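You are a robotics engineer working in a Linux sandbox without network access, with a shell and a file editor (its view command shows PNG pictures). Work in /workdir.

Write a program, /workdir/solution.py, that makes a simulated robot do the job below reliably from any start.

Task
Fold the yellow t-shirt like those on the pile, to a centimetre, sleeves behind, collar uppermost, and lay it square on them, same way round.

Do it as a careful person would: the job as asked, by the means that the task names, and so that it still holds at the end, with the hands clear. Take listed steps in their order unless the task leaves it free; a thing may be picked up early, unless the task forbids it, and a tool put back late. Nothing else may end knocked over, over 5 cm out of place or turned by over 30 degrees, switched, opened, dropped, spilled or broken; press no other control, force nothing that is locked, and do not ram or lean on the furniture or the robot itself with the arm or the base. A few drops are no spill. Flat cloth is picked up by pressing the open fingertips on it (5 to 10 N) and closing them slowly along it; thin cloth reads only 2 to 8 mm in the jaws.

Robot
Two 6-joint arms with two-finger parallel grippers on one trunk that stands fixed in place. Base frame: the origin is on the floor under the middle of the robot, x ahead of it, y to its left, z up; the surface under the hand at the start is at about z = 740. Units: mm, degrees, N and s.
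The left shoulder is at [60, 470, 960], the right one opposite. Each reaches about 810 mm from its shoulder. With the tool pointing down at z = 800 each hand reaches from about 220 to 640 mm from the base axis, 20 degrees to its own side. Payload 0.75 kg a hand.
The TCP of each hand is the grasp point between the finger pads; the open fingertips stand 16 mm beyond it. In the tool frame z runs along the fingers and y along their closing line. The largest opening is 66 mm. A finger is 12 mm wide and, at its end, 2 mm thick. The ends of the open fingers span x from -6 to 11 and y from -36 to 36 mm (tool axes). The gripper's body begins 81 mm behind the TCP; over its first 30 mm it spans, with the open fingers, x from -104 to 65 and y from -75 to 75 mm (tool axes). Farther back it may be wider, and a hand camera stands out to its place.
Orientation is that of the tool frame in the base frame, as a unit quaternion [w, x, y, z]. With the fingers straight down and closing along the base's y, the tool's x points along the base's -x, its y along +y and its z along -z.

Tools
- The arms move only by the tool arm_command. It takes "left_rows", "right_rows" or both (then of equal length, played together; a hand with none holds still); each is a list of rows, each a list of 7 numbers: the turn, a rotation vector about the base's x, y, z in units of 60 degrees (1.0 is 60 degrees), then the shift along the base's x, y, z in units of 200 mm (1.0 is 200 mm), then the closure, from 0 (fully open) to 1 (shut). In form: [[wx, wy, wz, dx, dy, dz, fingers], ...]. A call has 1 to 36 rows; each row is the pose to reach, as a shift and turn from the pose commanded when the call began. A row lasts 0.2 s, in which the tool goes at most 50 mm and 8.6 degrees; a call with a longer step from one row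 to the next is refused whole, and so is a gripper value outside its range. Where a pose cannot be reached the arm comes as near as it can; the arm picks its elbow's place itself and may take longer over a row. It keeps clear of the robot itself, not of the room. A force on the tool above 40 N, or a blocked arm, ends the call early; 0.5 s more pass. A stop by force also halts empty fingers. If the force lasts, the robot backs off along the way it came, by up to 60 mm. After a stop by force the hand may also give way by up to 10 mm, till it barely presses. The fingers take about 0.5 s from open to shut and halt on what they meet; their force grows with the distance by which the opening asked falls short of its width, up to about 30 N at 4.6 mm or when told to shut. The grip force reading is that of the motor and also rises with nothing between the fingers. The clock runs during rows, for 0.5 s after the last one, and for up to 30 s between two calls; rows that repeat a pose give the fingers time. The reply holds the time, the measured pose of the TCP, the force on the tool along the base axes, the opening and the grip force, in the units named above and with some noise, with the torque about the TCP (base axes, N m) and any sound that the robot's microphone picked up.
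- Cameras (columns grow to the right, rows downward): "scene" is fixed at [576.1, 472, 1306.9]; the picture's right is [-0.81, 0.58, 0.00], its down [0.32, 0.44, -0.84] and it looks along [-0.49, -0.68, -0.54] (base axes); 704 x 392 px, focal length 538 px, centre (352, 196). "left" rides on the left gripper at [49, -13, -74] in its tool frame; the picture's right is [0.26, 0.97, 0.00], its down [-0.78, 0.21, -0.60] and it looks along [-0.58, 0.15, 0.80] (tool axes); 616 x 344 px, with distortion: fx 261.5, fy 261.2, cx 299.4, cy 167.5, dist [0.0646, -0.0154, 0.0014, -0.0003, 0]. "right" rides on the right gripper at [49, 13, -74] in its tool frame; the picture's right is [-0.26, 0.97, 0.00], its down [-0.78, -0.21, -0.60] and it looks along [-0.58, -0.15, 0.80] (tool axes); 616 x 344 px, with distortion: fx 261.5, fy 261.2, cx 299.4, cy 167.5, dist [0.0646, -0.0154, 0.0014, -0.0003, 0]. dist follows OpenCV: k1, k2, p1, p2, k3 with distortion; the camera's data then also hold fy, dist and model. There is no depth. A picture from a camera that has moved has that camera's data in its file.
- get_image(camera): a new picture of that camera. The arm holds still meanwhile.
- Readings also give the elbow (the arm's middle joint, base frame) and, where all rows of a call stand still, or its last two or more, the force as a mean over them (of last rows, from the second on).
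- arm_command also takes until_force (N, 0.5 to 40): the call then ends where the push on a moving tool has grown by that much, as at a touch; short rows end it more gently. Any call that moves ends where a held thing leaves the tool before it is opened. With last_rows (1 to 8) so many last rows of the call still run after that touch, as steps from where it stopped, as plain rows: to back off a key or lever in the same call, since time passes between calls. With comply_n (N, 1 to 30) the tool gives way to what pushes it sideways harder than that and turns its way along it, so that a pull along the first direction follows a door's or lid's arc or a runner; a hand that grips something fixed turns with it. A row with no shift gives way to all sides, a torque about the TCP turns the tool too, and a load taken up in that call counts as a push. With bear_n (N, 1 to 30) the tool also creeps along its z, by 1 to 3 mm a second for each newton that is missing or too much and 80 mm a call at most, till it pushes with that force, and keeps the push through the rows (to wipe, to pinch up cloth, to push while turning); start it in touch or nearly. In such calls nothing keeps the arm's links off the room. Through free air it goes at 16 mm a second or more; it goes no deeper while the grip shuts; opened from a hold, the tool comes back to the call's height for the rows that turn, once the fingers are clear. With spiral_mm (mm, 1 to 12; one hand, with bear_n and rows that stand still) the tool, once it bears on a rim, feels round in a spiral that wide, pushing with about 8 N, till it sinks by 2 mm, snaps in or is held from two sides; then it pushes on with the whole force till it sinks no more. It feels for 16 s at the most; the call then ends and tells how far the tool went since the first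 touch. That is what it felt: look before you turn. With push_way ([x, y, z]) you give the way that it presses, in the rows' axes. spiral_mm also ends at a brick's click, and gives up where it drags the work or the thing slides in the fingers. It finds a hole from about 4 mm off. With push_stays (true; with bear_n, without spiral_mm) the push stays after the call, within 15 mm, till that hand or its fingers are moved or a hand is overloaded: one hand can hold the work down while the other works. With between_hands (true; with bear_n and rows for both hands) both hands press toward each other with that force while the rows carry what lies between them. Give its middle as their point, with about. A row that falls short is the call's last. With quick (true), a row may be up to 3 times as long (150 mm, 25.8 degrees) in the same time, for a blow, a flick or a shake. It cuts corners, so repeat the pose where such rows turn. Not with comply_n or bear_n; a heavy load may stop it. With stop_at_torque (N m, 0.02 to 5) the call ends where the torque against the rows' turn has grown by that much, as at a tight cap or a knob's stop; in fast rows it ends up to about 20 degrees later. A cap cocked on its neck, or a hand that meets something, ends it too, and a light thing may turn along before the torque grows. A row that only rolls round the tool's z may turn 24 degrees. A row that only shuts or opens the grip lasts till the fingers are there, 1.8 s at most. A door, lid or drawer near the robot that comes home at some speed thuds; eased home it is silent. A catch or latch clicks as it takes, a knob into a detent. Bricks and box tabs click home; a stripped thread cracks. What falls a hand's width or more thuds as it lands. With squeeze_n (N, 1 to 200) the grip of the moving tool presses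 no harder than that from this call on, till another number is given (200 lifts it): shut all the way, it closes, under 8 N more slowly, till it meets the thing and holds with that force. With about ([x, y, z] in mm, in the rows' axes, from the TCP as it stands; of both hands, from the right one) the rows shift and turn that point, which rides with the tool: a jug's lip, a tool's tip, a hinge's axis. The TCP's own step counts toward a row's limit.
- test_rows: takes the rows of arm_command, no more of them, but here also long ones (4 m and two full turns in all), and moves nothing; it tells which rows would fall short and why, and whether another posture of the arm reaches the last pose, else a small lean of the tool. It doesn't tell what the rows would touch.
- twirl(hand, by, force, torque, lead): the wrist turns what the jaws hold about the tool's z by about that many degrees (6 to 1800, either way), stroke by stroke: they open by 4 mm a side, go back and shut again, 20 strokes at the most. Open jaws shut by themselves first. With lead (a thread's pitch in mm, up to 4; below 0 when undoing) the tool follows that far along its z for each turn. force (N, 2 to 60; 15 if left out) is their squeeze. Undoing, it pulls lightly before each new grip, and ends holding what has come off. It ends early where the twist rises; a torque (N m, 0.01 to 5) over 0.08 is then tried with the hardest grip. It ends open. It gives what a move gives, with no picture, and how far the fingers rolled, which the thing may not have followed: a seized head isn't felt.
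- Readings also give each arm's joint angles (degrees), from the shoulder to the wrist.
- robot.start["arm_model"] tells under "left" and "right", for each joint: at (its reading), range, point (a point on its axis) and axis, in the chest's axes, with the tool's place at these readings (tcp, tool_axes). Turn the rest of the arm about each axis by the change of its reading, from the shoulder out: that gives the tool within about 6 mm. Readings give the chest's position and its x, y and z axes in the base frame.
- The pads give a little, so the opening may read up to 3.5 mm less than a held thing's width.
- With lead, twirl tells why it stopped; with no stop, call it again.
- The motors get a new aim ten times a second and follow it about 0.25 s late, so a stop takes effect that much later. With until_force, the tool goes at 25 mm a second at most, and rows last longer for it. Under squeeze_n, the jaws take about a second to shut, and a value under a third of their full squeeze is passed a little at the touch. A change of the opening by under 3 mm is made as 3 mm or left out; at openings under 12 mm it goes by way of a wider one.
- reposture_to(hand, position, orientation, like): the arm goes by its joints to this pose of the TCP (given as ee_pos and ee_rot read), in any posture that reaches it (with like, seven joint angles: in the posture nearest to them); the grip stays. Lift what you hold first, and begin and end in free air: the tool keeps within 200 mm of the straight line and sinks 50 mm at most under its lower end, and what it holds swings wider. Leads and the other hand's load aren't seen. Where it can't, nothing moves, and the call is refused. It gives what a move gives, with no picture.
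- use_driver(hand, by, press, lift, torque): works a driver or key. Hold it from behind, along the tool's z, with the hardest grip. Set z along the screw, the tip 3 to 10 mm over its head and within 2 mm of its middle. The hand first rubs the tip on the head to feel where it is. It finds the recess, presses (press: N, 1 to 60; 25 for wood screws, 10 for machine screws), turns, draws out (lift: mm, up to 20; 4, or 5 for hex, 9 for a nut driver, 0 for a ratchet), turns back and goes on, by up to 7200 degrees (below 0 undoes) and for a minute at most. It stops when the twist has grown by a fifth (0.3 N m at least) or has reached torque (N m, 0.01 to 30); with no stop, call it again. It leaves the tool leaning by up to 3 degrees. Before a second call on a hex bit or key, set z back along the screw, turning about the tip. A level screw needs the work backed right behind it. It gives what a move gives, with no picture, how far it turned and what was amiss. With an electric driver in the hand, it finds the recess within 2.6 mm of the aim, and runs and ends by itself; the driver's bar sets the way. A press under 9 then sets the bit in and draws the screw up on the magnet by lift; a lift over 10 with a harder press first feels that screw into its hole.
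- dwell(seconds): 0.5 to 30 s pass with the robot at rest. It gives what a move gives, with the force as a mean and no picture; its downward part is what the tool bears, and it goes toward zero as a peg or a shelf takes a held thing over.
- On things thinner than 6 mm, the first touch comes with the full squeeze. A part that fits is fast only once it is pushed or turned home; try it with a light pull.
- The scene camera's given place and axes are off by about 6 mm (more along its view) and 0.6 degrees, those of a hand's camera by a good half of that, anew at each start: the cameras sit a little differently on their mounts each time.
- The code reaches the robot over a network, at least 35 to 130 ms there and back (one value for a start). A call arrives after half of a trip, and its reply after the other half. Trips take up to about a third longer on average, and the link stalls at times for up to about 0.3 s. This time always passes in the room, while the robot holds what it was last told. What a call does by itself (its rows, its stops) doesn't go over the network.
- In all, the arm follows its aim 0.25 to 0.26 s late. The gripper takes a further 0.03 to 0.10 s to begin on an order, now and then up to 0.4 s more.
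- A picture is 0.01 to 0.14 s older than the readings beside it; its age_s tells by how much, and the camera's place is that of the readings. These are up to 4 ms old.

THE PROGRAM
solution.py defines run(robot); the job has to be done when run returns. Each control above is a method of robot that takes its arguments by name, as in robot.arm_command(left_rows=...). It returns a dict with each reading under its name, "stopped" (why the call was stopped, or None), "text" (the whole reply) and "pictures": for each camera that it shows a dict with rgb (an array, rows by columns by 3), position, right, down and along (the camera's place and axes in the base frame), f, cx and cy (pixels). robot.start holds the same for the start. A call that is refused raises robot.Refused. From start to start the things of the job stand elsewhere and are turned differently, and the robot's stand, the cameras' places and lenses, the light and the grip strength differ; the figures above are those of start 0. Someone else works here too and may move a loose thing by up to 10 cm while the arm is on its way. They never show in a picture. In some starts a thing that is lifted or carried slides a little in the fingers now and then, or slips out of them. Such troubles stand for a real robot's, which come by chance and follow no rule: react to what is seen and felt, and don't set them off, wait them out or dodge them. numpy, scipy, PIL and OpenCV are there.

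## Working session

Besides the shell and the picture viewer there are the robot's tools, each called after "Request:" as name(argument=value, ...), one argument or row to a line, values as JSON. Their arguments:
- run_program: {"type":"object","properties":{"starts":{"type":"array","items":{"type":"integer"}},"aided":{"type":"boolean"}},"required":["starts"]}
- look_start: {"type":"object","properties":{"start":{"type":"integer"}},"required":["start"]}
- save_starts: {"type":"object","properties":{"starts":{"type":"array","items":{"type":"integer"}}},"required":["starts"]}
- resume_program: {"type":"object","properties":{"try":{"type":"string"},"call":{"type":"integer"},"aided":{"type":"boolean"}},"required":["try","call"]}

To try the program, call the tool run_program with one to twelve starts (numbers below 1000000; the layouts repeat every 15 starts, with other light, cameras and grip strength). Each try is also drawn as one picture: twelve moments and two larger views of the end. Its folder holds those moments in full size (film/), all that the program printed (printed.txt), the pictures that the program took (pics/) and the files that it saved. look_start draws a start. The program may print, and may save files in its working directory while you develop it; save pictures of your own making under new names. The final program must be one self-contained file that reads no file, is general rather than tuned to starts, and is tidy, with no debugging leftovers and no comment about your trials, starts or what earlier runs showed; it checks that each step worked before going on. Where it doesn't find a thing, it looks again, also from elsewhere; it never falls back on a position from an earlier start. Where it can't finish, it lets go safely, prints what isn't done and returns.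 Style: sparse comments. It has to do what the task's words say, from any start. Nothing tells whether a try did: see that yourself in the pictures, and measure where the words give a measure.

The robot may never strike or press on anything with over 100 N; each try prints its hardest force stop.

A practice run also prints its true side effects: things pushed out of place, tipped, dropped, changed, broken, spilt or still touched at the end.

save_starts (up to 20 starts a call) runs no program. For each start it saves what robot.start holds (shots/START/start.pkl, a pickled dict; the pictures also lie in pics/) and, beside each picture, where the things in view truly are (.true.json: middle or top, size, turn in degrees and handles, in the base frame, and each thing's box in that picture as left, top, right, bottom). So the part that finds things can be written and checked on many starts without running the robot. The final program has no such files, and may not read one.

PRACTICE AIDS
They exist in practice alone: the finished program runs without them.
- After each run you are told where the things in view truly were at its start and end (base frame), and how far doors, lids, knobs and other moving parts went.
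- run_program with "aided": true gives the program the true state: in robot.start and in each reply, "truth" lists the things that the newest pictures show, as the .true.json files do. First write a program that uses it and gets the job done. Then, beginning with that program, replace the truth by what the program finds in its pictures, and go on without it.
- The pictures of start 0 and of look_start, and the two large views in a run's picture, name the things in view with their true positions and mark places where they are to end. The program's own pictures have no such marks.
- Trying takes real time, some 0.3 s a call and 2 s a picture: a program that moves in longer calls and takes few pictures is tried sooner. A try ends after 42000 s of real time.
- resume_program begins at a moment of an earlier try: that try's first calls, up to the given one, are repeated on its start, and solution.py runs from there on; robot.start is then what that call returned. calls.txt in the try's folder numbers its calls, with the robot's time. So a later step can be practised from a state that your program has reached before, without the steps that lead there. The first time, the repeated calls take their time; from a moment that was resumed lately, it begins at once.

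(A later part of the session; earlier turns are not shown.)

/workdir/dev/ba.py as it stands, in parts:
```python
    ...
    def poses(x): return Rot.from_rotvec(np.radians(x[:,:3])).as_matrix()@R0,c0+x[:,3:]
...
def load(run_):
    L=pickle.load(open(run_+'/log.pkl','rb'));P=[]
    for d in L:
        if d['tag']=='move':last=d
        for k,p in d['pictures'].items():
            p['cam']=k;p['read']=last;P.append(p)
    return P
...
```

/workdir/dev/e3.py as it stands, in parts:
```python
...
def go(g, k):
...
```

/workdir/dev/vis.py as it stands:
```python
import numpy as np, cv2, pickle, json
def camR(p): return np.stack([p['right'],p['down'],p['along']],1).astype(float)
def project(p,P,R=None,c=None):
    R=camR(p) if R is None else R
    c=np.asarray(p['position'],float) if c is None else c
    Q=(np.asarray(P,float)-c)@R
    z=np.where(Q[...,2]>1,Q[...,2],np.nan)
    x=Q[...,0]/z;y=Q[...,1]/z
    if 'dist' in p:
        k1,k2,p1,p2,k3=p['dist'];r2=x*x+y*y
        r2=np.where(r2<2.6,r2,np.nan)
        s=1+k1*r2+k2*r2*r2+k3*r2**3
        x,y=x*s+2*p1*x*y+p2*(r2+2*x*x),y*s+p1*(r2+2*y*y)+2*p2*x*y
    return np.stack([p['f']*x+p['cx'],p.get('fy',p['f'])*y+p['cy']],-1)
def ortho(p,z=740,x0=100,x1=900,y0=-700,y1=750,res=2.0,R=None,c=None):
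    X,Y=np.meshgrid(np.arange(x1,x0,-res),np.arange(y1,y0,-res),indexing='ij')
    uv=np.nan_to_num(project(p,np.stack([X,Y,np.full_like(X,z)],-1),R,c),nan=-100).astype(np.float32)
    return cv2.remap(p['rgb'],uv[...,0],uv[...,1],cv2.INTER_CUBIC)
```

View /workdir/tmp/a.png

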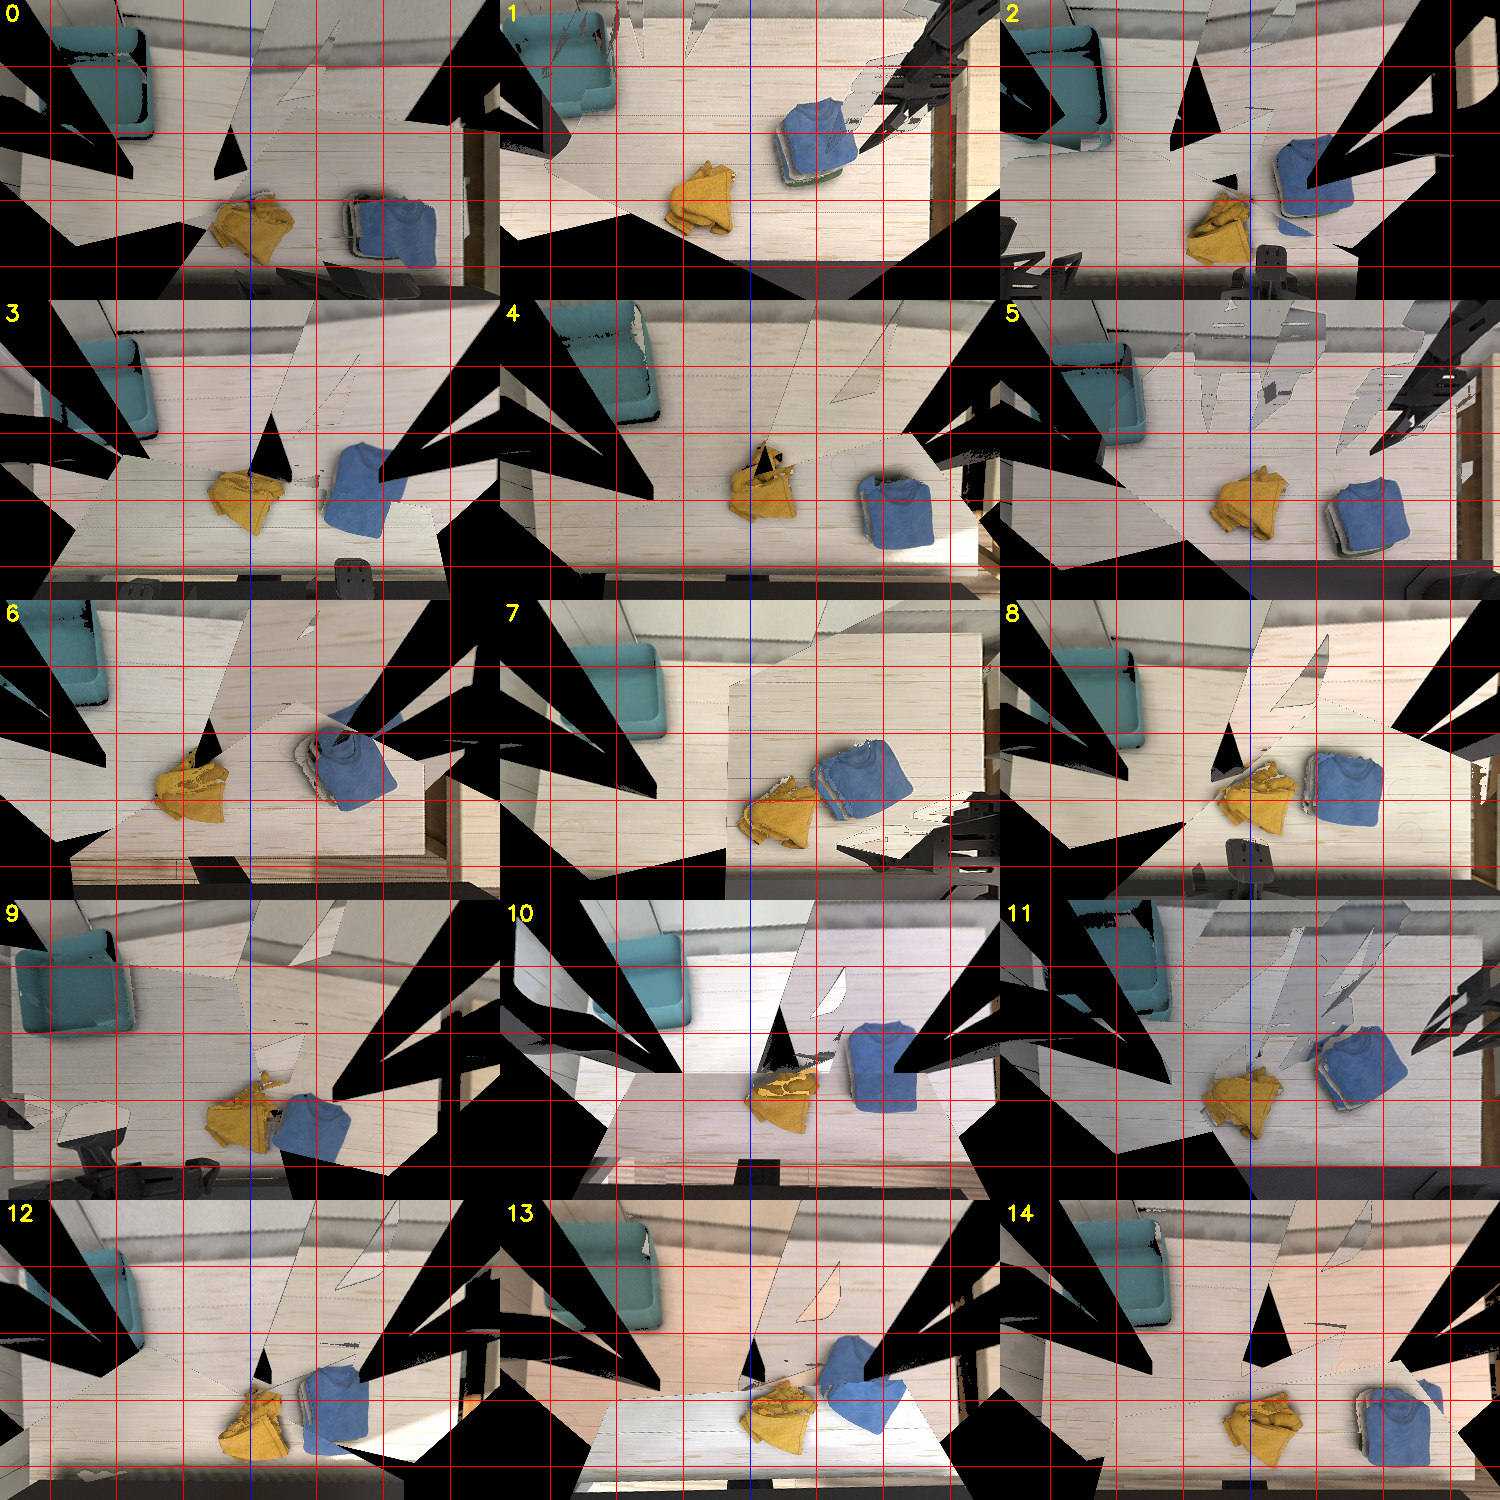

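```bash
cd /workdir; cat > dev/core.py <<'EOF'
import itertools

import cv2
import numpy as np
from scipy import ndimage, optimize
from scipy.spatial.transform import Rotation

HANDS = ("left", "right")
SIDE = {"left": 1, "right": -1}
TABLE = 740.0
UP = np.array([0.0, 0.0, 1.0])
TIP = 16.0
JAW = 66.0


class Trouble(Exception):
    pass


def unit(v):
    v = np.asarray(v, float)
    return v / (np.linalg.norm(v, axis=-1, keepdims=True) + 1e-9)


def heading(deg):
    return np.array([np.cos(np.radians(deg)), np.sin(np.radians(deg))])


def bearing(v):
    return np.degrees(np.arctan2(v[1], v[0]))


def wrap(deg):
    return (deg + 180) % 360 - 180


def at(xy, height):
    return np.array([xy[0], xy[1], TABLE + height])


def turn(rotvec_deg):
    return Rotation.from_rotvec(rotvec_deg, degrees=True).as_matrix()


def turn_between(a, b):
    return Rotation.from_matrix(b @ a.T).as_rotvec(degrees=True)


def tool(yaw, lean=0.0):
    """Fingers down, closing across the heading yaw, with their tips swung ahead by lean."""
    return turn([0, 0, yaw]) @ turn([0, -lean, 0]) @ np.diag([-1.0, 1.0, -1.0])


class Arm:
    """Reach and calibration of one arm. Poses are those of the point between the fingertips."""

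    def __init__(self, hand, start):
        model = start["arm_model"][hand]
        points = np.array(model["point"]) + start["chest position"]
        self.shoulder = points[1]
        self.upper = np.linalg.norm(points[3] - points[1])
        self.fore = np.linalg.norm(points[5] - points[3])
        self.length = np.linalg.norm(np.array(model["tcp"]) - model["point"][5]) + TIP
        self.offsets = np.zeros(6)

    def chain(self, tip, R):
        """Joint axes, points on them, and the room left to the arm's limits (about mm)."""
        wrist = tip - self.length * R[:, 2]
        d = wrist - self.shoulder
        span, out = np.linalg.norm(d), unit(d * [1, 1, 0])
        a, b = self.upper, self.fore
        bend = np.arccos(np.clip((a * a + span * span - b * b) / (2 * a * span), -1, 1))
        drop = np.arctan2(d @ out, d[2]) - bend
        elbow = self.shoulder + a * (np.sin(drop) * out + np.cos(drop) * UP)
        across, forearm = np.cross(UP, out), unit(wrist - elbow)
        hinge = unit(np.cross(forearm, R[:, 2]))
        pitch = np.degrees(np.arccos(np.clip(forearm @ R[:, 2], -1, 1)))
        roll = np.degrees(np.arccos(np.clip(hinge @ R[:, 1], -1, 1)))
        room = min(a + b - 6 - span, 3 * (80 - np.degrees(drop)), 3 * (123 - pitch), 3 * (pitch - 8),
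                   3 * (165 - roll), d @ out - 90)
        axes = np.array([UP, across, across, forearm, hinge, R[:, 2]])
        return axes, np.array([self.shoulder, self.shoulder, elbow, wrist, wrist, wrist]), room

    def room(self, tip, R):
        return self.chain(tip, R)[2]

    def error(self, tip, R):
        """Turn (degrees) and shift from the read pose to the true one."""
        axes, points, _ = self.chain(tip, R)
        return self.offsets @ axes, np.radians(self.offsets) @ np.cross(axes, tip - points)

    def reachable(self, tip, R, need=8.0):
        """R, leaned away from the shoulder as far as it takes to reach tip."""
        axis = np.cross(unit((tip - self.shoulder) * [1, 1, 0]), UP)
        leaned = [turn(axis * deg) @ R for deg in range(0, 80, 2)]
        for Q in leaned:
            if self.room(tip, Q) >= need:
                return Q
        return max(leaned, key=lambda Q: self.room(tip, Q))


class Rig:
    """Moves both hands along paths given as true fingertip poses."""

    def __init__(self, robot):
        self.robot = robot
        self.reply = robot.start
        self.arms = {h: Arm(h, robot.start) for h in HANDS}
        self.told = {h: self.read(h) for h in HANDS}
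        self.goal = {h: self.pose(h) for h in HANDS}
        self.trim = {h: np.zeros(3) for h in HANDS}
        self.closure = {h: float(np.clip(1 - self.opening(h) / JAW, 0, 1)) for h in HANDS}

    def read(self, hand):
        R = Rotation.from_quat(np.roll(self.reply[hand + "_ee_rot"], -1)).as_matrix()
        return np.array(self.reply[hand + "_ee_pos"]) + TIP * R[:, 2], R

    def pose(self, hand):
        tip, R = self.read(hand)
        spin, shift = self.arms[hand].error(tip, R)
        return tip + shift, turn(spin) @ R

    def tip(self, hand):
        return self.pose(hand)[0]

    def opening(self, hand):
        return self.reply[hand + "_opening"]

    def force(self, hand):
        return np.array(self.reply[hand + "_contact_force"])

    def aim(self, hand, tip, R):
        R = self.arms[hand].reachable(tip, R)
        spin, shift = self.arms[hand].error(tip, R)
        return tip - shift + self.trim[hand], turn(-spin) @ R

    def follow(self, paths, speed=45.0):
        """paths: hand -> waypoints (tip, R, closure), passed together; None keeps a value."""
        count = max(len(p) for p in paths.values())
        rows = {h: [(*self.told[h], self.closure[h])] for h in paths}
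        for i in range(count):
            legs = {}
            for h, path in paths.items():
                tip, R, closure = (*path[min(i, len(path) - 1)], None, None)[:3]
                begin = (*self.goal[h], self.closure[h])
                end = [old if new is None else new for old, new in zip(begin, (tip, R, closure))]
                legs[h] = begin, end, turn_between(begin[1], end[1])
                self.goal[h], self.closure[h] = (np.array(end[0], float), end[1]), end[2]
            steps = max(max(np.linalg.norm(e[0] - b[0]) / speed, np.linalg.norm(w) / 8) for b, e, w in legs.values())
            steps = max(1, int(np.ceil(steps - 1e-6)))
            for u in np.arange(1, steps + 1) / steps:
                self._extend(rows, {h: (*self.aim(h, b[0] + u * (e[0] - b[0]), turn(u * w) @ b[1]),
                                        b[2] + u * (e[2] - b[2])) for h, (b, e, w) in legs.items()})
        total = len(next(iter(rows.values())))
        return all(self._send({h: r[i:i + 36] for h, r in rows.items()}) for i in range(1, total, 36))

    @staticmethod
    def _extend(rows, new):
        last = {h: rows[h][-1] for h in rows}
        spins = {h: turn_between(last[h][1], new[h][1]) for h in rows}
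        parts = max(max((np.linalg.norm(new[h][0] - last[h][0]) + 2.5) / 49.5, np.linalg.norm(spins[h]) / 8.5)
                    for h in rows)
        parts = int(np.ceil(parts))
        for u in np.arange(1, parts + 1) / parts:
            for h, (tip, R, closure) in last.items():
                rows[h].append((tip + u * (new[h][0] - tip), turn(u * spins[h]) @ R,
                                closure + u * (new[h][2] - closure)))

    def _send(self, rows):
        call = {}
        for h, path in rows.items():
            tip0, R0 = self.told[h]
            call[h + "_rows"] = [[*map(float, turn_between(R0, R) / 60),
                                  *map(float, (tip - tip0 - TIP * (R - R0)[:, 2]) / 200),
                                  float(np.clip(closure, 0, 1))] for tip, R, closure in path]
            self.told[h] = path[-1][:2]
        self.reply = self.robot.arm_command(**call)
        if not self.reply["stopped"] and "out of reach" not in self.reply["text"]:
            return True
        for h in rows:
            self.told[h], self.goal[h], self.trim[h] = self.read(h), self.pose(h), np.zeros(3)
        return False

    def move(self, goals, speed=45.0):
        return self.follow({h: [g] for h, g in goals.items()}, speed)

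    def take_up_error(self, hands, gain=0.8):
        """Lets the next aims make up for how far the hands rest beside their goals."""
        for h in hands:
            self.trim[h] = np.clip(self.trim[h] + gain * (self.goal[h][0] - self.tip(h)) * [1, 1, 0], -20, 20)

    def picture(self, camera):
        return self.robot.get_image(camera=camera)["pictures"][camera]
EOF
cat > dev/dbg.py <<'EOF'

import time, pickle, os, zlib

class Spy:
    """Development wrapper: logs every call."""
    def __init__(s, robot):
        s.r = robot; s.start = robot.start; s.Refused = robot.Refused
        s.log = [dict(robot.start, tag="start")]; s.n = 0; s.rig = None; s.t0 = time.time()
    def __getattr__(s, name):
        def call(**kw):
            t = time.time(); rep = getattr(s.r, name)(**kw); s.n += 1
            d = dict(rep, tag=name, args=kw, n=s.n); s.log.append(d)
            if name == "arm_command":
                g = s.rig
                hs = [h for h in HANDS if h + "_rows" in kw]
                line = ""
                for h in hs:
                    R = Rotation.from_quat(np.roll(rep[h + "_ee_rot"], -1)).as_matrix()
                    tip = np.array(rep[h + "_ee_pos"]) + TIP * R[:, 2]
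                    line += " | %s %s e%s F%s o%.1f" % (h[0], np.round(tip).astype(int), np.round(tip - g.told[h][0]).astype(int) if g else "", np.round(rep[h + "_contact_force"]).astype(int), rep[h + "_opening"])
                print("[%d] t=%.1f r=%.0f rows=%d%s" % (s.n, rep["t"], time.time() - t, len(kw[hs[0] + "_rows"]), line), flush=True)
                if rep["stopped"]: print("   STOPPED", rep["stopped"])
                for l in rep["text"].split("\n"):
                    if not (l.startswith(("left_", "right_", "chest", "t:")) or "joints allow" in l): print("   !!", l)
            return rep
        return call
    def truth(s, name="yellow"):
        for d in s.log[::-1]:
            for t in d.get("truth") or []:
                if name in t["name"]: return t
    def show(s):
        t = s.truth()
        if t: print("   truth", {k: (np.array(v).astype(int).tolist() if k != "lies_open" else v) for k, v in t.items() if k in ("own_corners", "neck", "top_z", "lies_open", "corners")})
    def save(s):
        pickle.dump(s.log, open("log.pkl", "wb"))
        print("real time %.0f" % (time.time() - s.t0))

CENTRES = {0:(336,7),1:(391,152),2:(317,79),3:(419,7),4:(433,-40),5:(381,-4),6:(433,173),7:(352,-69),8:(403,-7),9:(350,28),10:(425,-96),11:(390,34),12:(314,-13),13:(367,-86),14:(343,-44)}
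def which():
    return int(os.getcwd().split("start")[-1].split("_")[0])

def heap_frame(t):
    A = np.array([[245, 19], [291, -60], [357, -94], [338, 115], [425, -61]], float)
    B = np.array(t["own_corners"] + [t["neck"]])[:, :2]
    a, b = (A - A.mean(0)) @ [1, 1j], (B - B.mean(0)) @ [1, 1j]
    ang = np.degrees(np.angle((b * a.conj()).sum()))
    R = turn([0, 0, ang])[:2, :2]
    return (lambda p: R @ (np.array(p, float) - A.mean(0)) + B.mean(0)), ang

def run(robot):
    spy = Spy(robot)
    rig = Rig(spy); spy.rig = rig
    try:
        go(rig, spy, which())
    finally:
        spy.save()
EOF
python3 - <<'EOF'
import sys,pickle;sys.path.insert(0,'dev')
from core import *
S=pickle.load(open('shots/0/start.pkl','rb'))
a=Arm('left',S);print(a.upper,a.fore,a.length)
L=pickle.load(open('runs/005_start0/log.pkl','rb'))
for d in L:
    if d['tag']=='move':
        R=Rotation.from_quat(np.roll(d['left_ee_rot'],-1)).as_matrix();tip=d['left_ee_pos']+16*R[:,2]
        ax,pt,room=a.chain(tip,R);print(round(room),np.round(pt[2]),d['left_elbow'],d['left_joint angles'])
# view poses
for x,y,z,yaw,lean in [(270,170,1114,0,-25),(270,170,1114,0,-15),(330,170,1114,-40,-10),(400,250,1114,-60,-10),(300,300,1100,0,-25),(450,150,1100,-120,0),(450,100,1150,-150,-30)]:
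    print(x,y,z,yaw,lean,a.room(np.array([x,y,z]),tool(yaw,lean)))
EOF
```

```text
305.8274186530696 299.98921647285925 215.72648797793445
61 [ 255.  347. 1161.] [254.9, 347.1, 1161.1] [32.2, 37.7, 0.0, 65.6, 10.5, 97.7, 57.3]
-5 [ 294.  320. 1089.] [294.0, 320.0, 1087.9] [32.7, 54.1, 0.0, 18.2, 14.6, 125.0, 54.8]
74 [ 160.  383. 1236.] [160.1, 383.0, 1236.0] [40.9, 14.4, 0.0, 76.5, -15.8, 98.5, -41.8]
72 [ 130.  451. 1257.] [130.0, 452.0, 1257.0] [14.7, 2.5, 0.0, 93.8, 4.8, 99.0, 9.1]
88 [  49.  473. 1266.] [49.0, 473.0, 1266.1] [13.6, -13.4, 0.0, 118.3, 17.2, 93.7, 22.3]
147 [ 170.  357. 1222.] [169.1, 357.0, 1221.9] [46.0, 19.8, 0.0, 102.3, -5.4, 66.7, 15.5]
121 [ 133.  436. 1255.] [132.9, 435.8, 1255.0] [24.7, 4.0, 0.0, 110.3, -14.5, 82.7, 12.0]
153 [  70.  464. 1266.] [70.0, 463.9, 1265.8] [29.3, -9.0, 0.0, 114.0, -7.0, 72.1, -43.9]
83 [  43.  477. 1266.] [42.9, 477.1, 1265.0] [22.0, -14.6, 0.0, 113.8, -3.2, 95.6, -39.0]
118 [  30.  479. 1264.] [31.0, 479.0, 1264.1] [16.7, -17.0, 0.0, 124.4, 17.2, 83.8, 23.8]
78 [ 112.  433. 1259.] [111.9, 433.0, 1259.0] [36.0, 0.8, 0.0, 90.6, -0.7, 97.1, -17.6]
76 [ 251.  374. 1179.] [250.1, 374.0, 1178.9] [26.8, 33.0, 0.0, 73.1, -9.4, 97.7, -10.8]
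122 [ 115.  440. 1260.] [115.1, 440.0, 1259.1] [28.9, 0.6, 0.0, 132.4, -28.4, 48.7, -38.4]
-5 [ 290.  334. 1109.] [291.0, 332.8, 1107.0] [30.6, 50.0, 0.0, 17.4, 4.8, 125.0, 37.5]
270 170 1114 0 -25 5.889248024091572
270 170 1114 0 -15 25.558417769231525
330 170 1114 -40 -10 7.4488973200727315
400 250 1114 -60 -10 11.172395123459125
300 300 1100 0 -25 10.98732649751652
450 150 1100 -120 0 -17.35358746580016
450 100 1150 -150 -30 -40.127410752370906
```

```bash
cd /workdir; cat > dev/cover.py <<'EOF'
import sys,pickle;sys.path.insert(0,'dev')
from core import *
from vis import ortho
S=pickle.load(open('shots/0/start.pkl','rb'))
L=pickle.load(open('runs/005_start0/log.pkl','rb'))
free={}
for h in HANDS:
    a=np.max([d['pictures'][h]['rgb'].max(-1) for d in L if h in d['pictures']],0)
    free[h]=np.repeat((a>85)[...,None],3,-1).astype(np.uint8)*255
def view(h,tip,R):
    q=Rotation.from_quat(np.roll(S[h+'_ee_rot'],-1)).as_matrix();t=S[h+'_ee_pos']+16*q[:,2]
    p=dict(S['pictures'][h]);Q=R@q.T
    p['position']=tip+Q@(p['position']-t)
    for k in('right','down','along'):p[k]=Q@p[k]
    p['rgb']=free[h];return p
ims=[]
for h,x,y,z,yaw,lean in eval(sys.argv[1]):
    A=Arm(h,S);tip=np.array([x,y,z],float);R0=tool(yaw,lean);R=A.reachable(tip,R0)
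    p=view(h,tip,R)
    o=ortho(p,res=3,x0=100,x1=900,y0=-600,y1=600)//2
    for xx in range(200,1000,200):cv2.line(o,(0,(900-xx)//3),(500,(900-xx)//3),(255,0,0),1)
    for yy in range(-400,700,200):cv2.line(o,((600-yy)//3,0),((600-yy)//3,300),(255,0,0) if yy else (0,0,255),1)
    cv2.circle(o,(int((600-p['position'][1])/3),int((900-p['position'][0])/3)),4,(0,255,0),-1)
    cv2.putText(o,str((h[0],x,y,z,yaw,lean,int(np.linalg.norm(turn_between(R0,R))),int(A.room(tip,R)))),(5,20),0,0.5,(255,255,0),1)
    ims.append(o)
while len(ims)%4:ims.append(o*0)
cv2.imwrite('tmp/a.png',np.vstack([np.hstack(ims[i:i+4]) for i in range(0,len(ims),4)])[...,::-1])
EOF
python3 dev/cover.py "[('left',260,200,1100,0,-20),('left',260,320,1100,0,-20),('left',400,330,1100,-90,-20),('left',330,300,1100,-45,-20),('left',500,300,1100,-120,-20),('left',550,200,1150,-150,-30),('left',600,150,1200,180,-30),('left',500,150,1250,180,-30),('right',280,-200,1100,0,-20),('right',280,-380,1100,0,-20),('right',400,-150,1100,90,-10),('right',300,-120,1080,45,-10),('right',500,-50,1150,180,-30),('right',520,0,1150,180,-35),('right',420,30,1150,200,-35),('right',560,-300,1150,150,-30)]"
```

```text
(no output)
```

View /workdir/tmp/a.png

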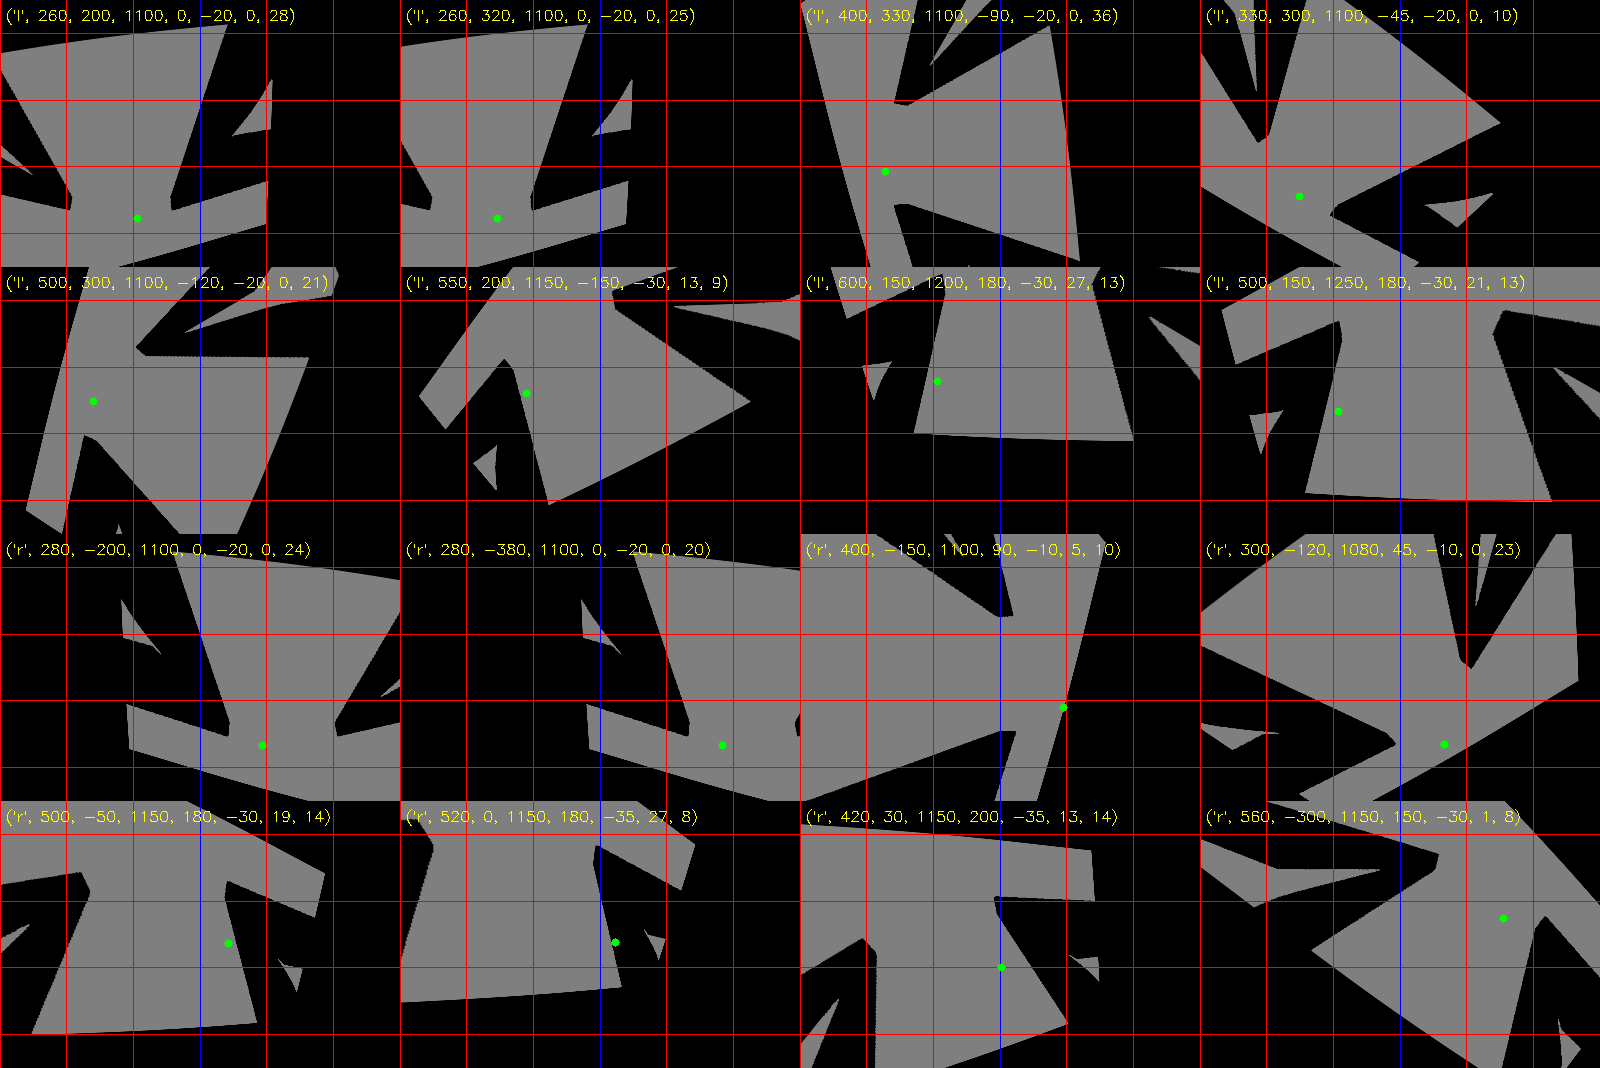

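```bash
cd /workdir; cat > dev/prim.py <<'EOF'

def grip_tool(rig, hand, tip, across, lean=0.0, room=12.0):
    """A reachable tool pose whose fingertips both meet the table, closing along the heading across."""
    arm = rig.arms[hand]
    out = bearing(tip - arm.shoulder)
    yaw = out + wrap(2 * (across + 90 - out)) / 2
    options = [tool(yaw, deg) for deg in np.arange(lean, 52, 2.0)]
    for R in options:
        if arm.room(tip, R) >= room:
            return R
    return max(options, key=lambda R: arm.room(tip, R))


def pinch(rig, spots, depth=6, rows=3, opening=40, look=True, watch=None):
    rig.follow({h: [(at(xy, 70), R, 1 - opening / JAW)] for h, (xy, R) in spots.items()})
    if look:
        for h in spots: rig.picture(h)
    rig.take_up_error(spots)
    rig.follow({h: [(at(xy, z),) for z in (35, 12, 2, -depth, -depth)] for h, (xy, R) in spots.items()})
    c0 = 1 - opening / JAW
    if look:
        for h in spots: rig.picture(h)
    paths = {}
    for h, (xy, R) in spots.items():
        paths[h] = [(at(xy, -depth), turn([0, 0, 0.6 * (i % 2 * 2 - 1)]) @ R, c0 + (1 - c0) * (i + 1) / rows) for i in range(rows)]
        paths[h] += [(at(xy, -depth + 2), R, 1), (at(xy, -depth + 4), R, 1), (at(xy, 5), R, 1), (at(xy, 25), R, 1)]
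    rig.follow(paths)
    for h in spots: rig.trim[h] = np.zeros(3)
    if look:
        for h in spots: rig.picture(h)


def survey(rig, yc=100, second=True):
    rig.move({"left": (at((430, yc + 230), 350), tool(-90, -20), 0), "right": (at((430, yc - 250), 340), tool(90, -10), 0)})
    rig.picture("left"); rig.picture("right"); rig.picture("scene")
    if second:
        rig.move({"left": (at((290, yc + 110), 350), tool(-20, -20)), "right": (at((300, yc - 240), 340), tool(45, -10))})
        rig.picture("left"); rig.picture("right")
EOF
cat > dev/e4.py <<'EOF'

def go(rig, spy, k):
    V = {0: dict(rows=2, depth=6, hem=90), 1: dict(rows=4, depth=4, hem=90), 3: dict(rows=8, depth=6, hem=45), 4: dict(rows=3, depth=8, hem=45),
         5: dict(rows=3, depth=6, hem=90), 10: dict(rows=4, depth=6, hem=0), 11: dict(rows=3, depth=3, hem=45), 14: dict(rows=3, depth=6, hem=0)}[k]
    print("variant", V)
    t = spy.truth()
    F, ang = heap_frame(t)
    yc = 100 if k != 1 else 150
    c = np.array(t["centre"][:2])
    rig.move({"left": (at((270, 330), 340), tool(0, -20), 0), "right": (at((280, -330), 340), tool(0, -20), 0)})
    rig.picture("left"); rig.picture("right"); rig.picture("scene")
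    rig.move({"left": (at((480, 330), 280), tool(-100, -15), 0), "right": (at((480, -300), 280), tool(100, -15), 0)})
    rig.picture("left"); rig.picture("right")
    rig.move({"left": (at(c + [0, 170], 230), tool(-90, -10), 0), "right": (at(c + [0, -170], 230), tool(90, -10), 0)})
    rig.picture("left"); rig.picture("right")
    rig.move({"left": (at(c + [-20, 20], 240), tool(-30, -15), 0), "right": (at((300, -330), 300), tool(50, -15), 0)})
    rig.picture("left"); rig.picture("right")
    rig.move({"left": (at(c + [-20, 150], 200), tool(-60, 0), 0)})
    a, b = F((312, 96)), F((352, -92))
    L, R = grip_tool(rig, "left", at(a, 0), ang + 20, 10), grip_tool(rig, "right", at(b, 0), ang, 10)
    pinch(rig, {"left": (a, L), "right": (b, R)}, V["depth"], V["rows"])
    L, R = tool(-90, 30), tool(90, 30)
    m = (a + b) / 2
    rig.follow({h: [(at(m + [0, SIDE[h] * 125], 140), Q), (at((540, yc * 0.6 + SIDE[h] * 200), 330), Q)] for h, Q in (("left", L), ("right", R))})
    rig.picture("scene"); spy.show()
    rig.follow({h: [(at((550, yc + SIDE[h] * 205), 270), Q), (at((300, yc + SIDE[h] * 205), 50), Q), (at((275, yc + SIDE[h] * 205), 20), Q), (None, None, 0.4), (at((275, yc + SIDE[h] * 225), 110),)] for h, Q in (("left", L), ("right", R))})
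    survey(rig, yc); spy.show()
    t = spy.truth()
    H = sorted([np.array(p[:2]) for p in t["own_corners"][:2]], key=lambda p: -p[1])
    u = unit(H[0] - H[1]); v = np.array([u[1], -u[0]])
    if t["lies_open"] < 0.5 or np.linalg.norm(H[0] - H[1]) < 250:
        print("not open"); return
    spots = {}
    for h, p in zip(HANDS, H):
        s = SIDE[h]
        inset = {90: (10, 14), 45: (10, 10), 0: (14, 10)}[V["hem"]]
        q = p - s * u * inset[0] - v * inset[1]
        spots[h] = (q, grip_tool(rig, h, at(q, 0), bearing(v) + s * V["hem"]))
    rig.move({h: (at(q, 150), R) for h, (q, R) in spots.items()})
    pinch(rig, spots, V["depth"], V["rows"])
    w = np.linalg.norm(spots["left"][0] - spots["right"][0]) / 2
    m = (spots["left"][0] + spots["right"][0]) / 2
    Q = {h: turn([0, 0, -bearing(v)]) @ spots[h][1] for h in HANDS}
    rig.follow({h: [(at((m[0] - 80, m[1] + SIDE[h] * w), 220), Q[h]), (at((300, yc + SIDE[h] * w), 430), Q[h]), (at((240, yc + SIDE[h] * w), 430), Q[h]), (None,), (None,)] for h in HANDS})
    rig.picture("scene"); spy.show()
    E = {h: grip_tool(rig, h, at((630, yc + SIDE[h] * w), 12), SIDE[h] * V["hem"]) for h in HANDS}
    rig.follow({h: [(at((240, yc + SIDE[h] * w), 380),), (at((570, yc + SIDE[h] * w), 60), E[h]), (at((630, yc + SIDE[h] * w), 15),)] for h in HANDS}, speed=40)
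    rig.picture("scene"); spy.show()
    rig.follow({h: [(None, None, 0.4), (at((635, yc + SIDE[h] * (w + 5)), 100),)] for h in HANDS})
    survey(rig, yc); spy.show()
EOF
cat dev/core.py dev/prim.py dev/dbg.py dev/e4.py > solution.py
cat > dev/mock.py <<'EOF'
# Kinematic stand-in for dry runs: checks row limits and reach, no physics.
import pickle, numpy as np, sys, os, json
from scipy.spatial.transform import Rotation
class Mock:
    class Refused(Exception): pass
    def __init__(s,k,mod,truth=None):
        s.start=pickle.load(open(f'/workdir/shots/{k}/start.pkl','rb'))
        T={}
        for c in('scene','left','right'):
            for t in json.load(open(f'/workdir/shots/{k}/pics/000_{c}.true.json'))['things']:T[t['name']+str(t['centre'])]=t
        s.start['truth']=list(T.values());s.st=dict(s.start);s.mod=mod;s.tr=truth
        s.arms={h:mod.Arm(h,s.start) for h in('left','right')}
    def arm_command(s,**kw):
        st=dict(s.st);text='';n=0
        for h in('left','right'):
            rows=kw.get(h+'_rows')
            if not rows:continue
            assert len(rows)<=36;n=len(rows)
            p0=np.array(st[h+'_ee_pos']);R0=Rotation.from_quat(np.roll(st[h+'_ee_rot'],-1));pp,RR=p0,R0
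            for i,r in enumerate(rows):
                p=p0+np.array(r[3:6])*200;R=Rotation.from_rotvec(np.array(r[:3])*60,degrees=True)*R0
                assert np.linalg.norm(p-pp)<=50.01,(h,i,np.linalg.norm(p-pp));assert np.degrees((R*RR.inv()).magnitude())<=8.61
                M=R.as_matrix();room=s.arms[h].room(p+16*M[:,2],M)
                if room<0:print('   ROOM',h,i,np.round(p),round(room))
                pp,RR=p,R
            st[h+'_ee_pos']=p.tolist();st[h+'_ee_rot']=np.roll(R.as_quat(),1).tolist();st[h+'_opening']=max(2,66*(1-r[6]))
        st['t']+=n*0.2+0.5;st['text']=text;st['pictures']={};st['stopped']=None
        if s.tr:st['truth']=s.tr(st)
        s.st=st;return st
    def get_image(s,camera):
        return dict(pictures={camera:s.start['pictures'][camera]},text='',stopped=None,truth=s.st['truth'])
EOF
cat > tmp/dry.py <<'EOF'
import sys,os;sys.path[:0]=['/workdir','/workdir/dev']
import solution as S
from mock import Mock
def tr(st):
    return [dict(name='yellow',own_corners=[[520,246,742],[520,-46,742],[0,0,0],[0,0,0]],neck=[0,0,0],lies_open=0.7)]
for k in (1,4,10):
    S.which=lambda:k
    os.chdir('/workdir/tmp');S.run(Mock(k,S,tr))
EOF
python3 tmp/dry.py | grep -v truth
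```

```text
variant {'rows': 4, 'depth': 4, 'hem': 90}
[1] t=1.9 r=0 rows=7 | l [ 270  330 1080] e[0 0 0] F[0 0 0] o66.0 | r [ 280 -330 1080] e[0 0 0] F[ 0 -1  1] o66.0
   !! 
[5] t=5.0 r=0 rows=13 | l [ 480  330 1020] e[0 0 0] F[0 0 0] o66.0 | r [ 480 -300 1020] e[0 0 0] F[ 0 -1  1] o66.0
   !! 
[8] t=6.9 r=0 rows=7 | l [391 322 970] e[0 0 0] F[0 0 0] o66.0 | r [391 -18 970] e[0 0 0] F[ 0 -1  1] o66.0
   !! 
[11] t=9.2 r=0 rows=9 | l [371 172 980] e[0 0 0] F[0 0 0] o66.0 | r [ 300 -330 1040] e[0 0 0] F[ 0 -1  1] o66.0
   !! 
[14] t=10.7 r=0 rows=5 | l [371 302 940] e[0 0 0] F[0 0 0] o66.0
   !! 
[15] t=13.8 r=0 rows=13 | l [332 222 810] e[0 0 0] F[0 0 0] o40.0 | r [450  70 810] e[0 0 0] F[ 0 -1  1] o40.0
   !! 
[18] t=15.3 r=0 rows=5 | l [332 222 736] e[0 0 0] F[0 0 0] o40.0 | r [450  70 736] e[0 0 0] F[ 0 -1  1] o40.0
   !! 
[21] t=17.4 r=0 rows=8 | l [332 222 765] e[0 0 0] F[0 0 0] o2.0 | r [450  70 765] e[0 0 0] F[ 0 -1  1] o2.0
   !! 
[24] t=20.7 r=0 rows=14 | l [ 540  290 1070] e[0 0 0] F[0 0 0] o2.0 | r [ 540 -110 1070] e[0 0 0] F[ 0 -1  1] o2.0
   !! 
[26] t=24.4 r=0 rows=16 | l [275 375 850] e[0 0 0] F[0 0 0] o39.6 | r [275 -75 850] e[0 0 0] F[ 0 -1  1] o39.6
   !! 
[27] t=26.5 r=0 rows=8 | l [ 430  380 1090] e[0 0 0] F[0 0 0] o66.0 | r [ 430 -100 1080] e[0 0 0] F[ 0 -1  1] o66.0
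   !! 
[31] t=28.8 r=0 rows=9 | l [ 290  260 1090] e[0 0 0] F[0 0 0] o66.0 | r [ 300  -90 1080] e[0 0 0] F[ 0 -1  1] o66.0
   !! 
[34] t=30.9 r=0 rows=8 | l [506 236 890] e[0 0 0] F[0 0 0] o66.0 | r [506 -36 890] e[0 0 0] F[ 0 -1  1] o66.0
   !! 
[35] t=31.8 r=0 rows=2 | l [506 236 810] e[0 0 0] F[0 0 0] o40.0 | r [506 -36 810] e[0 0 0] F[ 0 -1  1] o40.0
   !! 
[38] t=33.3 r=0 rows=5 | l [506 236 736] e[0 0 0] F[0 0 0] o40.0 | r [506 -36 736] e[0 0 0] F[ 0 -1  1] o40.0
   !! 
[41] t=35.4 r=0 rows=8 | l [506 236 765] e[0 0 0] F[0 0 0] o2.0 | r [506 -36 765] e[0 0 0] F[ 0 -1  1] o2.0
   !! 
[44] t=38.9 r=0 rows=15 | l [ 240  286 1170] e[0 0 0] F[0 0 0] o2.0 | r [ 240   14 1170] e[0 0 0] F[ 0 -1  1] o2.0
   !! 
   ROOM right 17 [586.  11. 784.] -1
   ROOM right 18 [615.  11. 761.] -33
[46] t=43.2 r=0 rows=19 | l [630 286 755] e[0 0 0] F[0 0 0] o2.0 | r [630  14 755] e[0 0 0] F[ 0 -1  1] o2.0
   !! 
   ROOM right 0 [615.  11. 761.] -33
   ROOM right 1 [618.   9. 803.] -11
[48] t=44.3 r=0 rows=3 | l [635 291 840] e[0 0 0] F[0 0 0] o39.6 | r [635   9 840] e[0 0 0] F[ 0 -1  1] o39.6
   !! 
[49] t=48.4 r=0 rows=18 | l [ 430  380 1090] e[0 0 0] F[0 0 0] o66.0 | r [ 430 -100 1080] e[0 0 0] F[ 0 -1  1] o66.0
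   !! 
[53] t=50.7 r=0 rows=9 | l [ 290  260 1090] e[0 0 0] F[0 0 0] o66.0 | r [ 300  -90 1080] e[0 0 0] F[ 0 -1  1] o66.0
   !! 
real time 1
variant {'rows': 3, 'depth': 8, 'hem': 45}
[1] t=1.7 r=0 rows=6 | l [ 270  330 1080] e[0 0 0] F[0 0 0] o66.0 | r [ 280 -330 1080] e[0 0 0] F[ 1 -1  1] o66.0
   !! 
[5] t=4.8 r=0 rows=13 | l [ 480  330 1020] e[0 0 0] F[0 0 0] o66.0 | r [ 480 -300 1020] e[0 0 0] F[ 1 -1  1] o66.0
   !! 
[8] t=6.3 r=0 rows=5 | l [433 130 970] e[0 0 0] F[0 0 0] o66.0 | r [ 433 -210  970] e[0 0 0] F[ 1 -1  1] o66.0
   !! 
[11] t=8.8 r=0 rows=10 | l [413 -20 980] e[0 0 0] F[0 0 0] o66.0 | r [ 300 -330 1040] e[0 0 0] F[ 1 -1  1] o66.0
   !! 
[14] t=10.5 r=0 rows=6 | l [413 110 940] e[0 0 0] F[0 0 0] o66.0
   !! 
[15] t=13.0 r=0 rows=10 | l [367  24 810] e[0 0 0] F[0 0 0] o40.0 | r [ 499 -116  810] e[0 0 0] F[ 1 -1  1] o40.0
   !! 
[18] t=14.5 r=0 rows=5 | l [367  24 732] e[0 0 0] F[0 0 0] o40.0 | r [ 499 -116  732] e[0 0 0] F[ 1 -1  1] o40.0
   !! 
[21] t=16.4 r=0 rows=7 | l [367  24 765] e[0 0 0] F[0 0 0] o2.0 | r [ 499 -116  765] e[0 0 0] F[ 1 -1  1] o2.0
   !! 
[24] t=19.7 r=0 rows=14 | l [ 540  260 1070] e[0 0 0] F[0 0 0] o2.0 | r [ 540 -140 1070] e[0 0 0] F[ 1 -1  1] o2.0
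   !! 
[26] t=23.2 r=0 rows=15 | l [275 325 850] e[0 0 0] F[0 0 0] o39.6 | r [ 275 -125  850] e[0 0 0] F[ 1 -1  1] o39.6
   !! 
[27] t=25.1 r=0 rows=7 | l [ 430  330 1090] e[0 0 0] F[0 0 0] o66.0 | r [ 430 -150 1080] e[0 0 0] F[ 1 -1  1] o66.0
   !! 
[31] t=27.4 r=0 rows=9 | l [ 290  210 1090] e[0 0 0] F[0 0 0] o66.0 | r [ 300 -140 1080] e[0 0 0] F[ 1 -1  1] o66.0
   !! 
[34] t=29.3 r=0 rows=7 | l [510 236 890] e[0 0 0] F[0 0 0] o66.0 | r [510 -36 890] e[0 0 0] F[ 1 -1  1] o66.0
   !! 
[35] t=30.2 r=0 rows=2 | l [510 236 810] e[0 0 0] F[0 0 0] o40.0 | r [510 -36 810] e[0 0 0] F[ 1 -1  1] o40.0
   !! 
[38] t=31.7 r=0 rows=5 | l [510 236 732] e[0 0 0] F[0 0 0] o40.0 | r [510 -36 732] e[0 0 0] F[ 1 -1  1] o40.0
   !! 
[41] t=33.6 r=0 rows=7 | l [510 236 765] e[0 0 0] F[0 0 0] o2.0 | r [510 -36 765] e[0 0 0] F[ 1 -1  1] o2.0
   !! 
[44] t=37.1 r=0 rows=15 | l [ 240  236 1170] e[0 0 0] F[0 0 0] o2.0 | r [ 240  -36 1170] e[0 0 0] F[ 1 -1  1] o2.0
   !! 
[46] t=40.8 r=0 rows=16 | l [630 236 755] e[0 0 0] F[0 0 0] o2.0 | r [630 -36 755] e[0 0 0] F[ 1 -1  1] o2.0
   !! 
[48] t=41.9 r=0 rows=3 | l [635 241 840] e[0 0 0] F[0 0 0] o39.6 | r [635 -41 840] e[0 0 0] F[ 1 -1  1] o39.6
   !! 
[49] t=44.2 r=0 rows=9 | l [ 430  330 1090] e[0 0 0] F[0 0 0] o66.0 | r [ 430 -150 1080] e[0 0 0] F[ 1 -1  1] o66.0
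   !! 
[53] t=46.5 r=0 rows=9 | l [ 290  210 1090] e[0 0 0] F[0 0 0] o66.0 | r [ 300 -140 1080] e[0 0 0] F[ 1 -1  1] o66.0
   !! 
real time 1
variant {'rows': 4, 'depth': 6, 'hem': 0}
[1] t=1.9 r=0 rows=7 | l [ 270  330 1080] e[0 0 0] F[ 0 -1  0] o66.0 | r [ 280 -330 1080] e[0 0 0] F[0 1 0] o66.0
   !! 
[5] t=5.0 r=0 rows=13 | l [ 480  330 1020] e[0 0 0] F[ 0 -1  0] o66.0 | r [ 480 -300 1020] e[0 0 0] F[0 1 0] o66.0
   !! 
[8] t=6.7 r=0 rows=6 | l [425  74 970] e[0 0 0] F[ 0 -1  0] o66.0 | r [ 425 -266  970] e[0 0 0] F[0 1 0] o66.0
   !! 
[11] t=9.2 r=0 rows=10 | l [405 -76 980] e[0 0 0] F[ 0 -1  0] o66.0 | r [ 300 -330 1040] e[0 0 0] F[0 1 0] o66.0
   !! 
[14] t=10.9 r=0 rows=6 | l [405  54 940] e[0 0 0] F[ 0 -1  0] o66.0
   !! 
[15] t=13.0 r=0 rows=8 | l [384 -14 810] e[0 0 0] F[ 0 -1  0] o40.0 | r [ 460 -191  810] e[0 0 0] F[0 1 0] o40.0
   !! 
[18] t=14.5 r=0 rows=5 | l [384 -14 734] e[0 0 0] F[ 0 -1  0] o40.0 | r [ 460 -191  734] e[0 0 0] F[0 1 0] o40.0
   !! 
[21] t=16.6 r=0 rows=8 | l [384 -14 765] e[0 0 0] F[ 0 -1  0] o2.0 | r [ 460 -191  765] e[0 0 0] F[0 1 0] o2.0
   !! 
[24] t=19.7 r=0 rows=13 | l [ 540  260 1070] e[0 0 0] F[ 0 -1  0] o2.0 | r [ 540 -140 1070] e[0 0 0] F[0 1 0] o2.0
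   !! 
[26] t=23.2 r=0 rows=15 | l [275 325 850] e[0 0 0] F[ 0 -1  0] o39.6 | r [ 275 -125  850] e[0 0 0] F[0 1 0] o39.6
   !! 
[27] t=25.1 r=0 rows=7 | l [ 430  330 1090] e[0 0 0] F[ 0 -1  0] o66.0 | r [ 430 -150 1080] e[0 0 0] F[0 1 0] o66.0
   !! 
[31] t=27.4 r=0 rows=9 | l [ 290  210 1090] e[0 0 0] F[ 0 -1  0] o66.0 | r [ 300 -140 1080] e[0 0 0] F[0 1 0] o66.0
   !! 
[34] t=29.9 r=0 rows=10 | l [510 232 890] e[0 0 0] F[ 0 -1  0] o66.0 | r [510 -32 890] e[0 0 0] F[0 1 0] o66.0
   !! 
[35] t=30.8 r=0 rows=2 | l [510 232 810] e[0 0 0] F[ 0 -1  0] o40.0 | r [510 -32 810] e[0 0 0] F[0 1 0] o40.0
   !! 
[38] t=32.3 r=0 rows=5 | l [510 232 734] e[0 0 0] F[ 0 -1  0] o40.0 | r [510 -32 734] e[0 0 0] F[0 1 0] o40.0
   !! 
[41] t=34.4 r=0 rows=8 | l [510 232 765] e[0 0 0] F[ 0 -1  0] o2.0 | r [510 -32 765] e[0 0 0] F[0 1 0] o2.0
   !! 
[44] t=37.9 r=0 rows=15 | l [ 240  232 1170] e[0 0 0] F[ 0 -1  0] o2.0 | r [ 240  -32 1170] e[0 0 0] F[0 1 0] o2.0
   !! 
   ROOM right 17 [612. -45. 774.] -2
   ROOM right 18 [626. -46. 762.] -17
[46] t=42.2 r=0 rows=19 | l [630 232 755] e[0 0 0] F[ 0 -1  0] o2.0 | r [630 -32 755] e[0 0 0] F[0 1 0] o2.0
   !! 
   ROOM right 0 [626. -46. 762.] -17
[48] t=43.5 r=0 rows=4 | l [635 237 840] e[0 0 0] F[ 0 -1  0] o39.6 | r [635 -37 840] e[0 0 0] F[0 1 0] o39.6
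   !! 
[49] t=46.0 r=0 rows=10 | l [ 430  330 1090] e[0 0 0] F[ 0 -1  0] o66.0 | r [ 430 -150 1080] e[0 0 0] F[0 1 0] o66.0
   !! 
[53] t=48.3 r=0 rows=9 | l [ 290  210 1090] e[0 0 0] F[ 0 -1  0] o66.0 | r [ 300 -140 1080] e[0 0 0] F[0 1 0] o66.0
   !! 
real time 1
```

```bash
cd /workdir; sed -i 's/yc = 100 if k != 1 else 150/yc = 90 if k != 1 else 110/; s/(630, yc/(612, yc/g; s/(570, yc/(555, yc/; s/(635, yc/(615, yc/; s/at((240, yc/at((225, yc/g' dev/e4.py; sed -i 's/if not (l.startswith/if l and not (l.startswith/' dev/dbg.py; cat dev/core.py dev/prim.py dev/dbg.py dev/e4.py > solution.py; python3 tmp/dry.py | grep ROOM
```

```text
   ROOM right 16 [598. -28. 762.] -1
   ROOM right 0 [598. -28. 762.] -1
```

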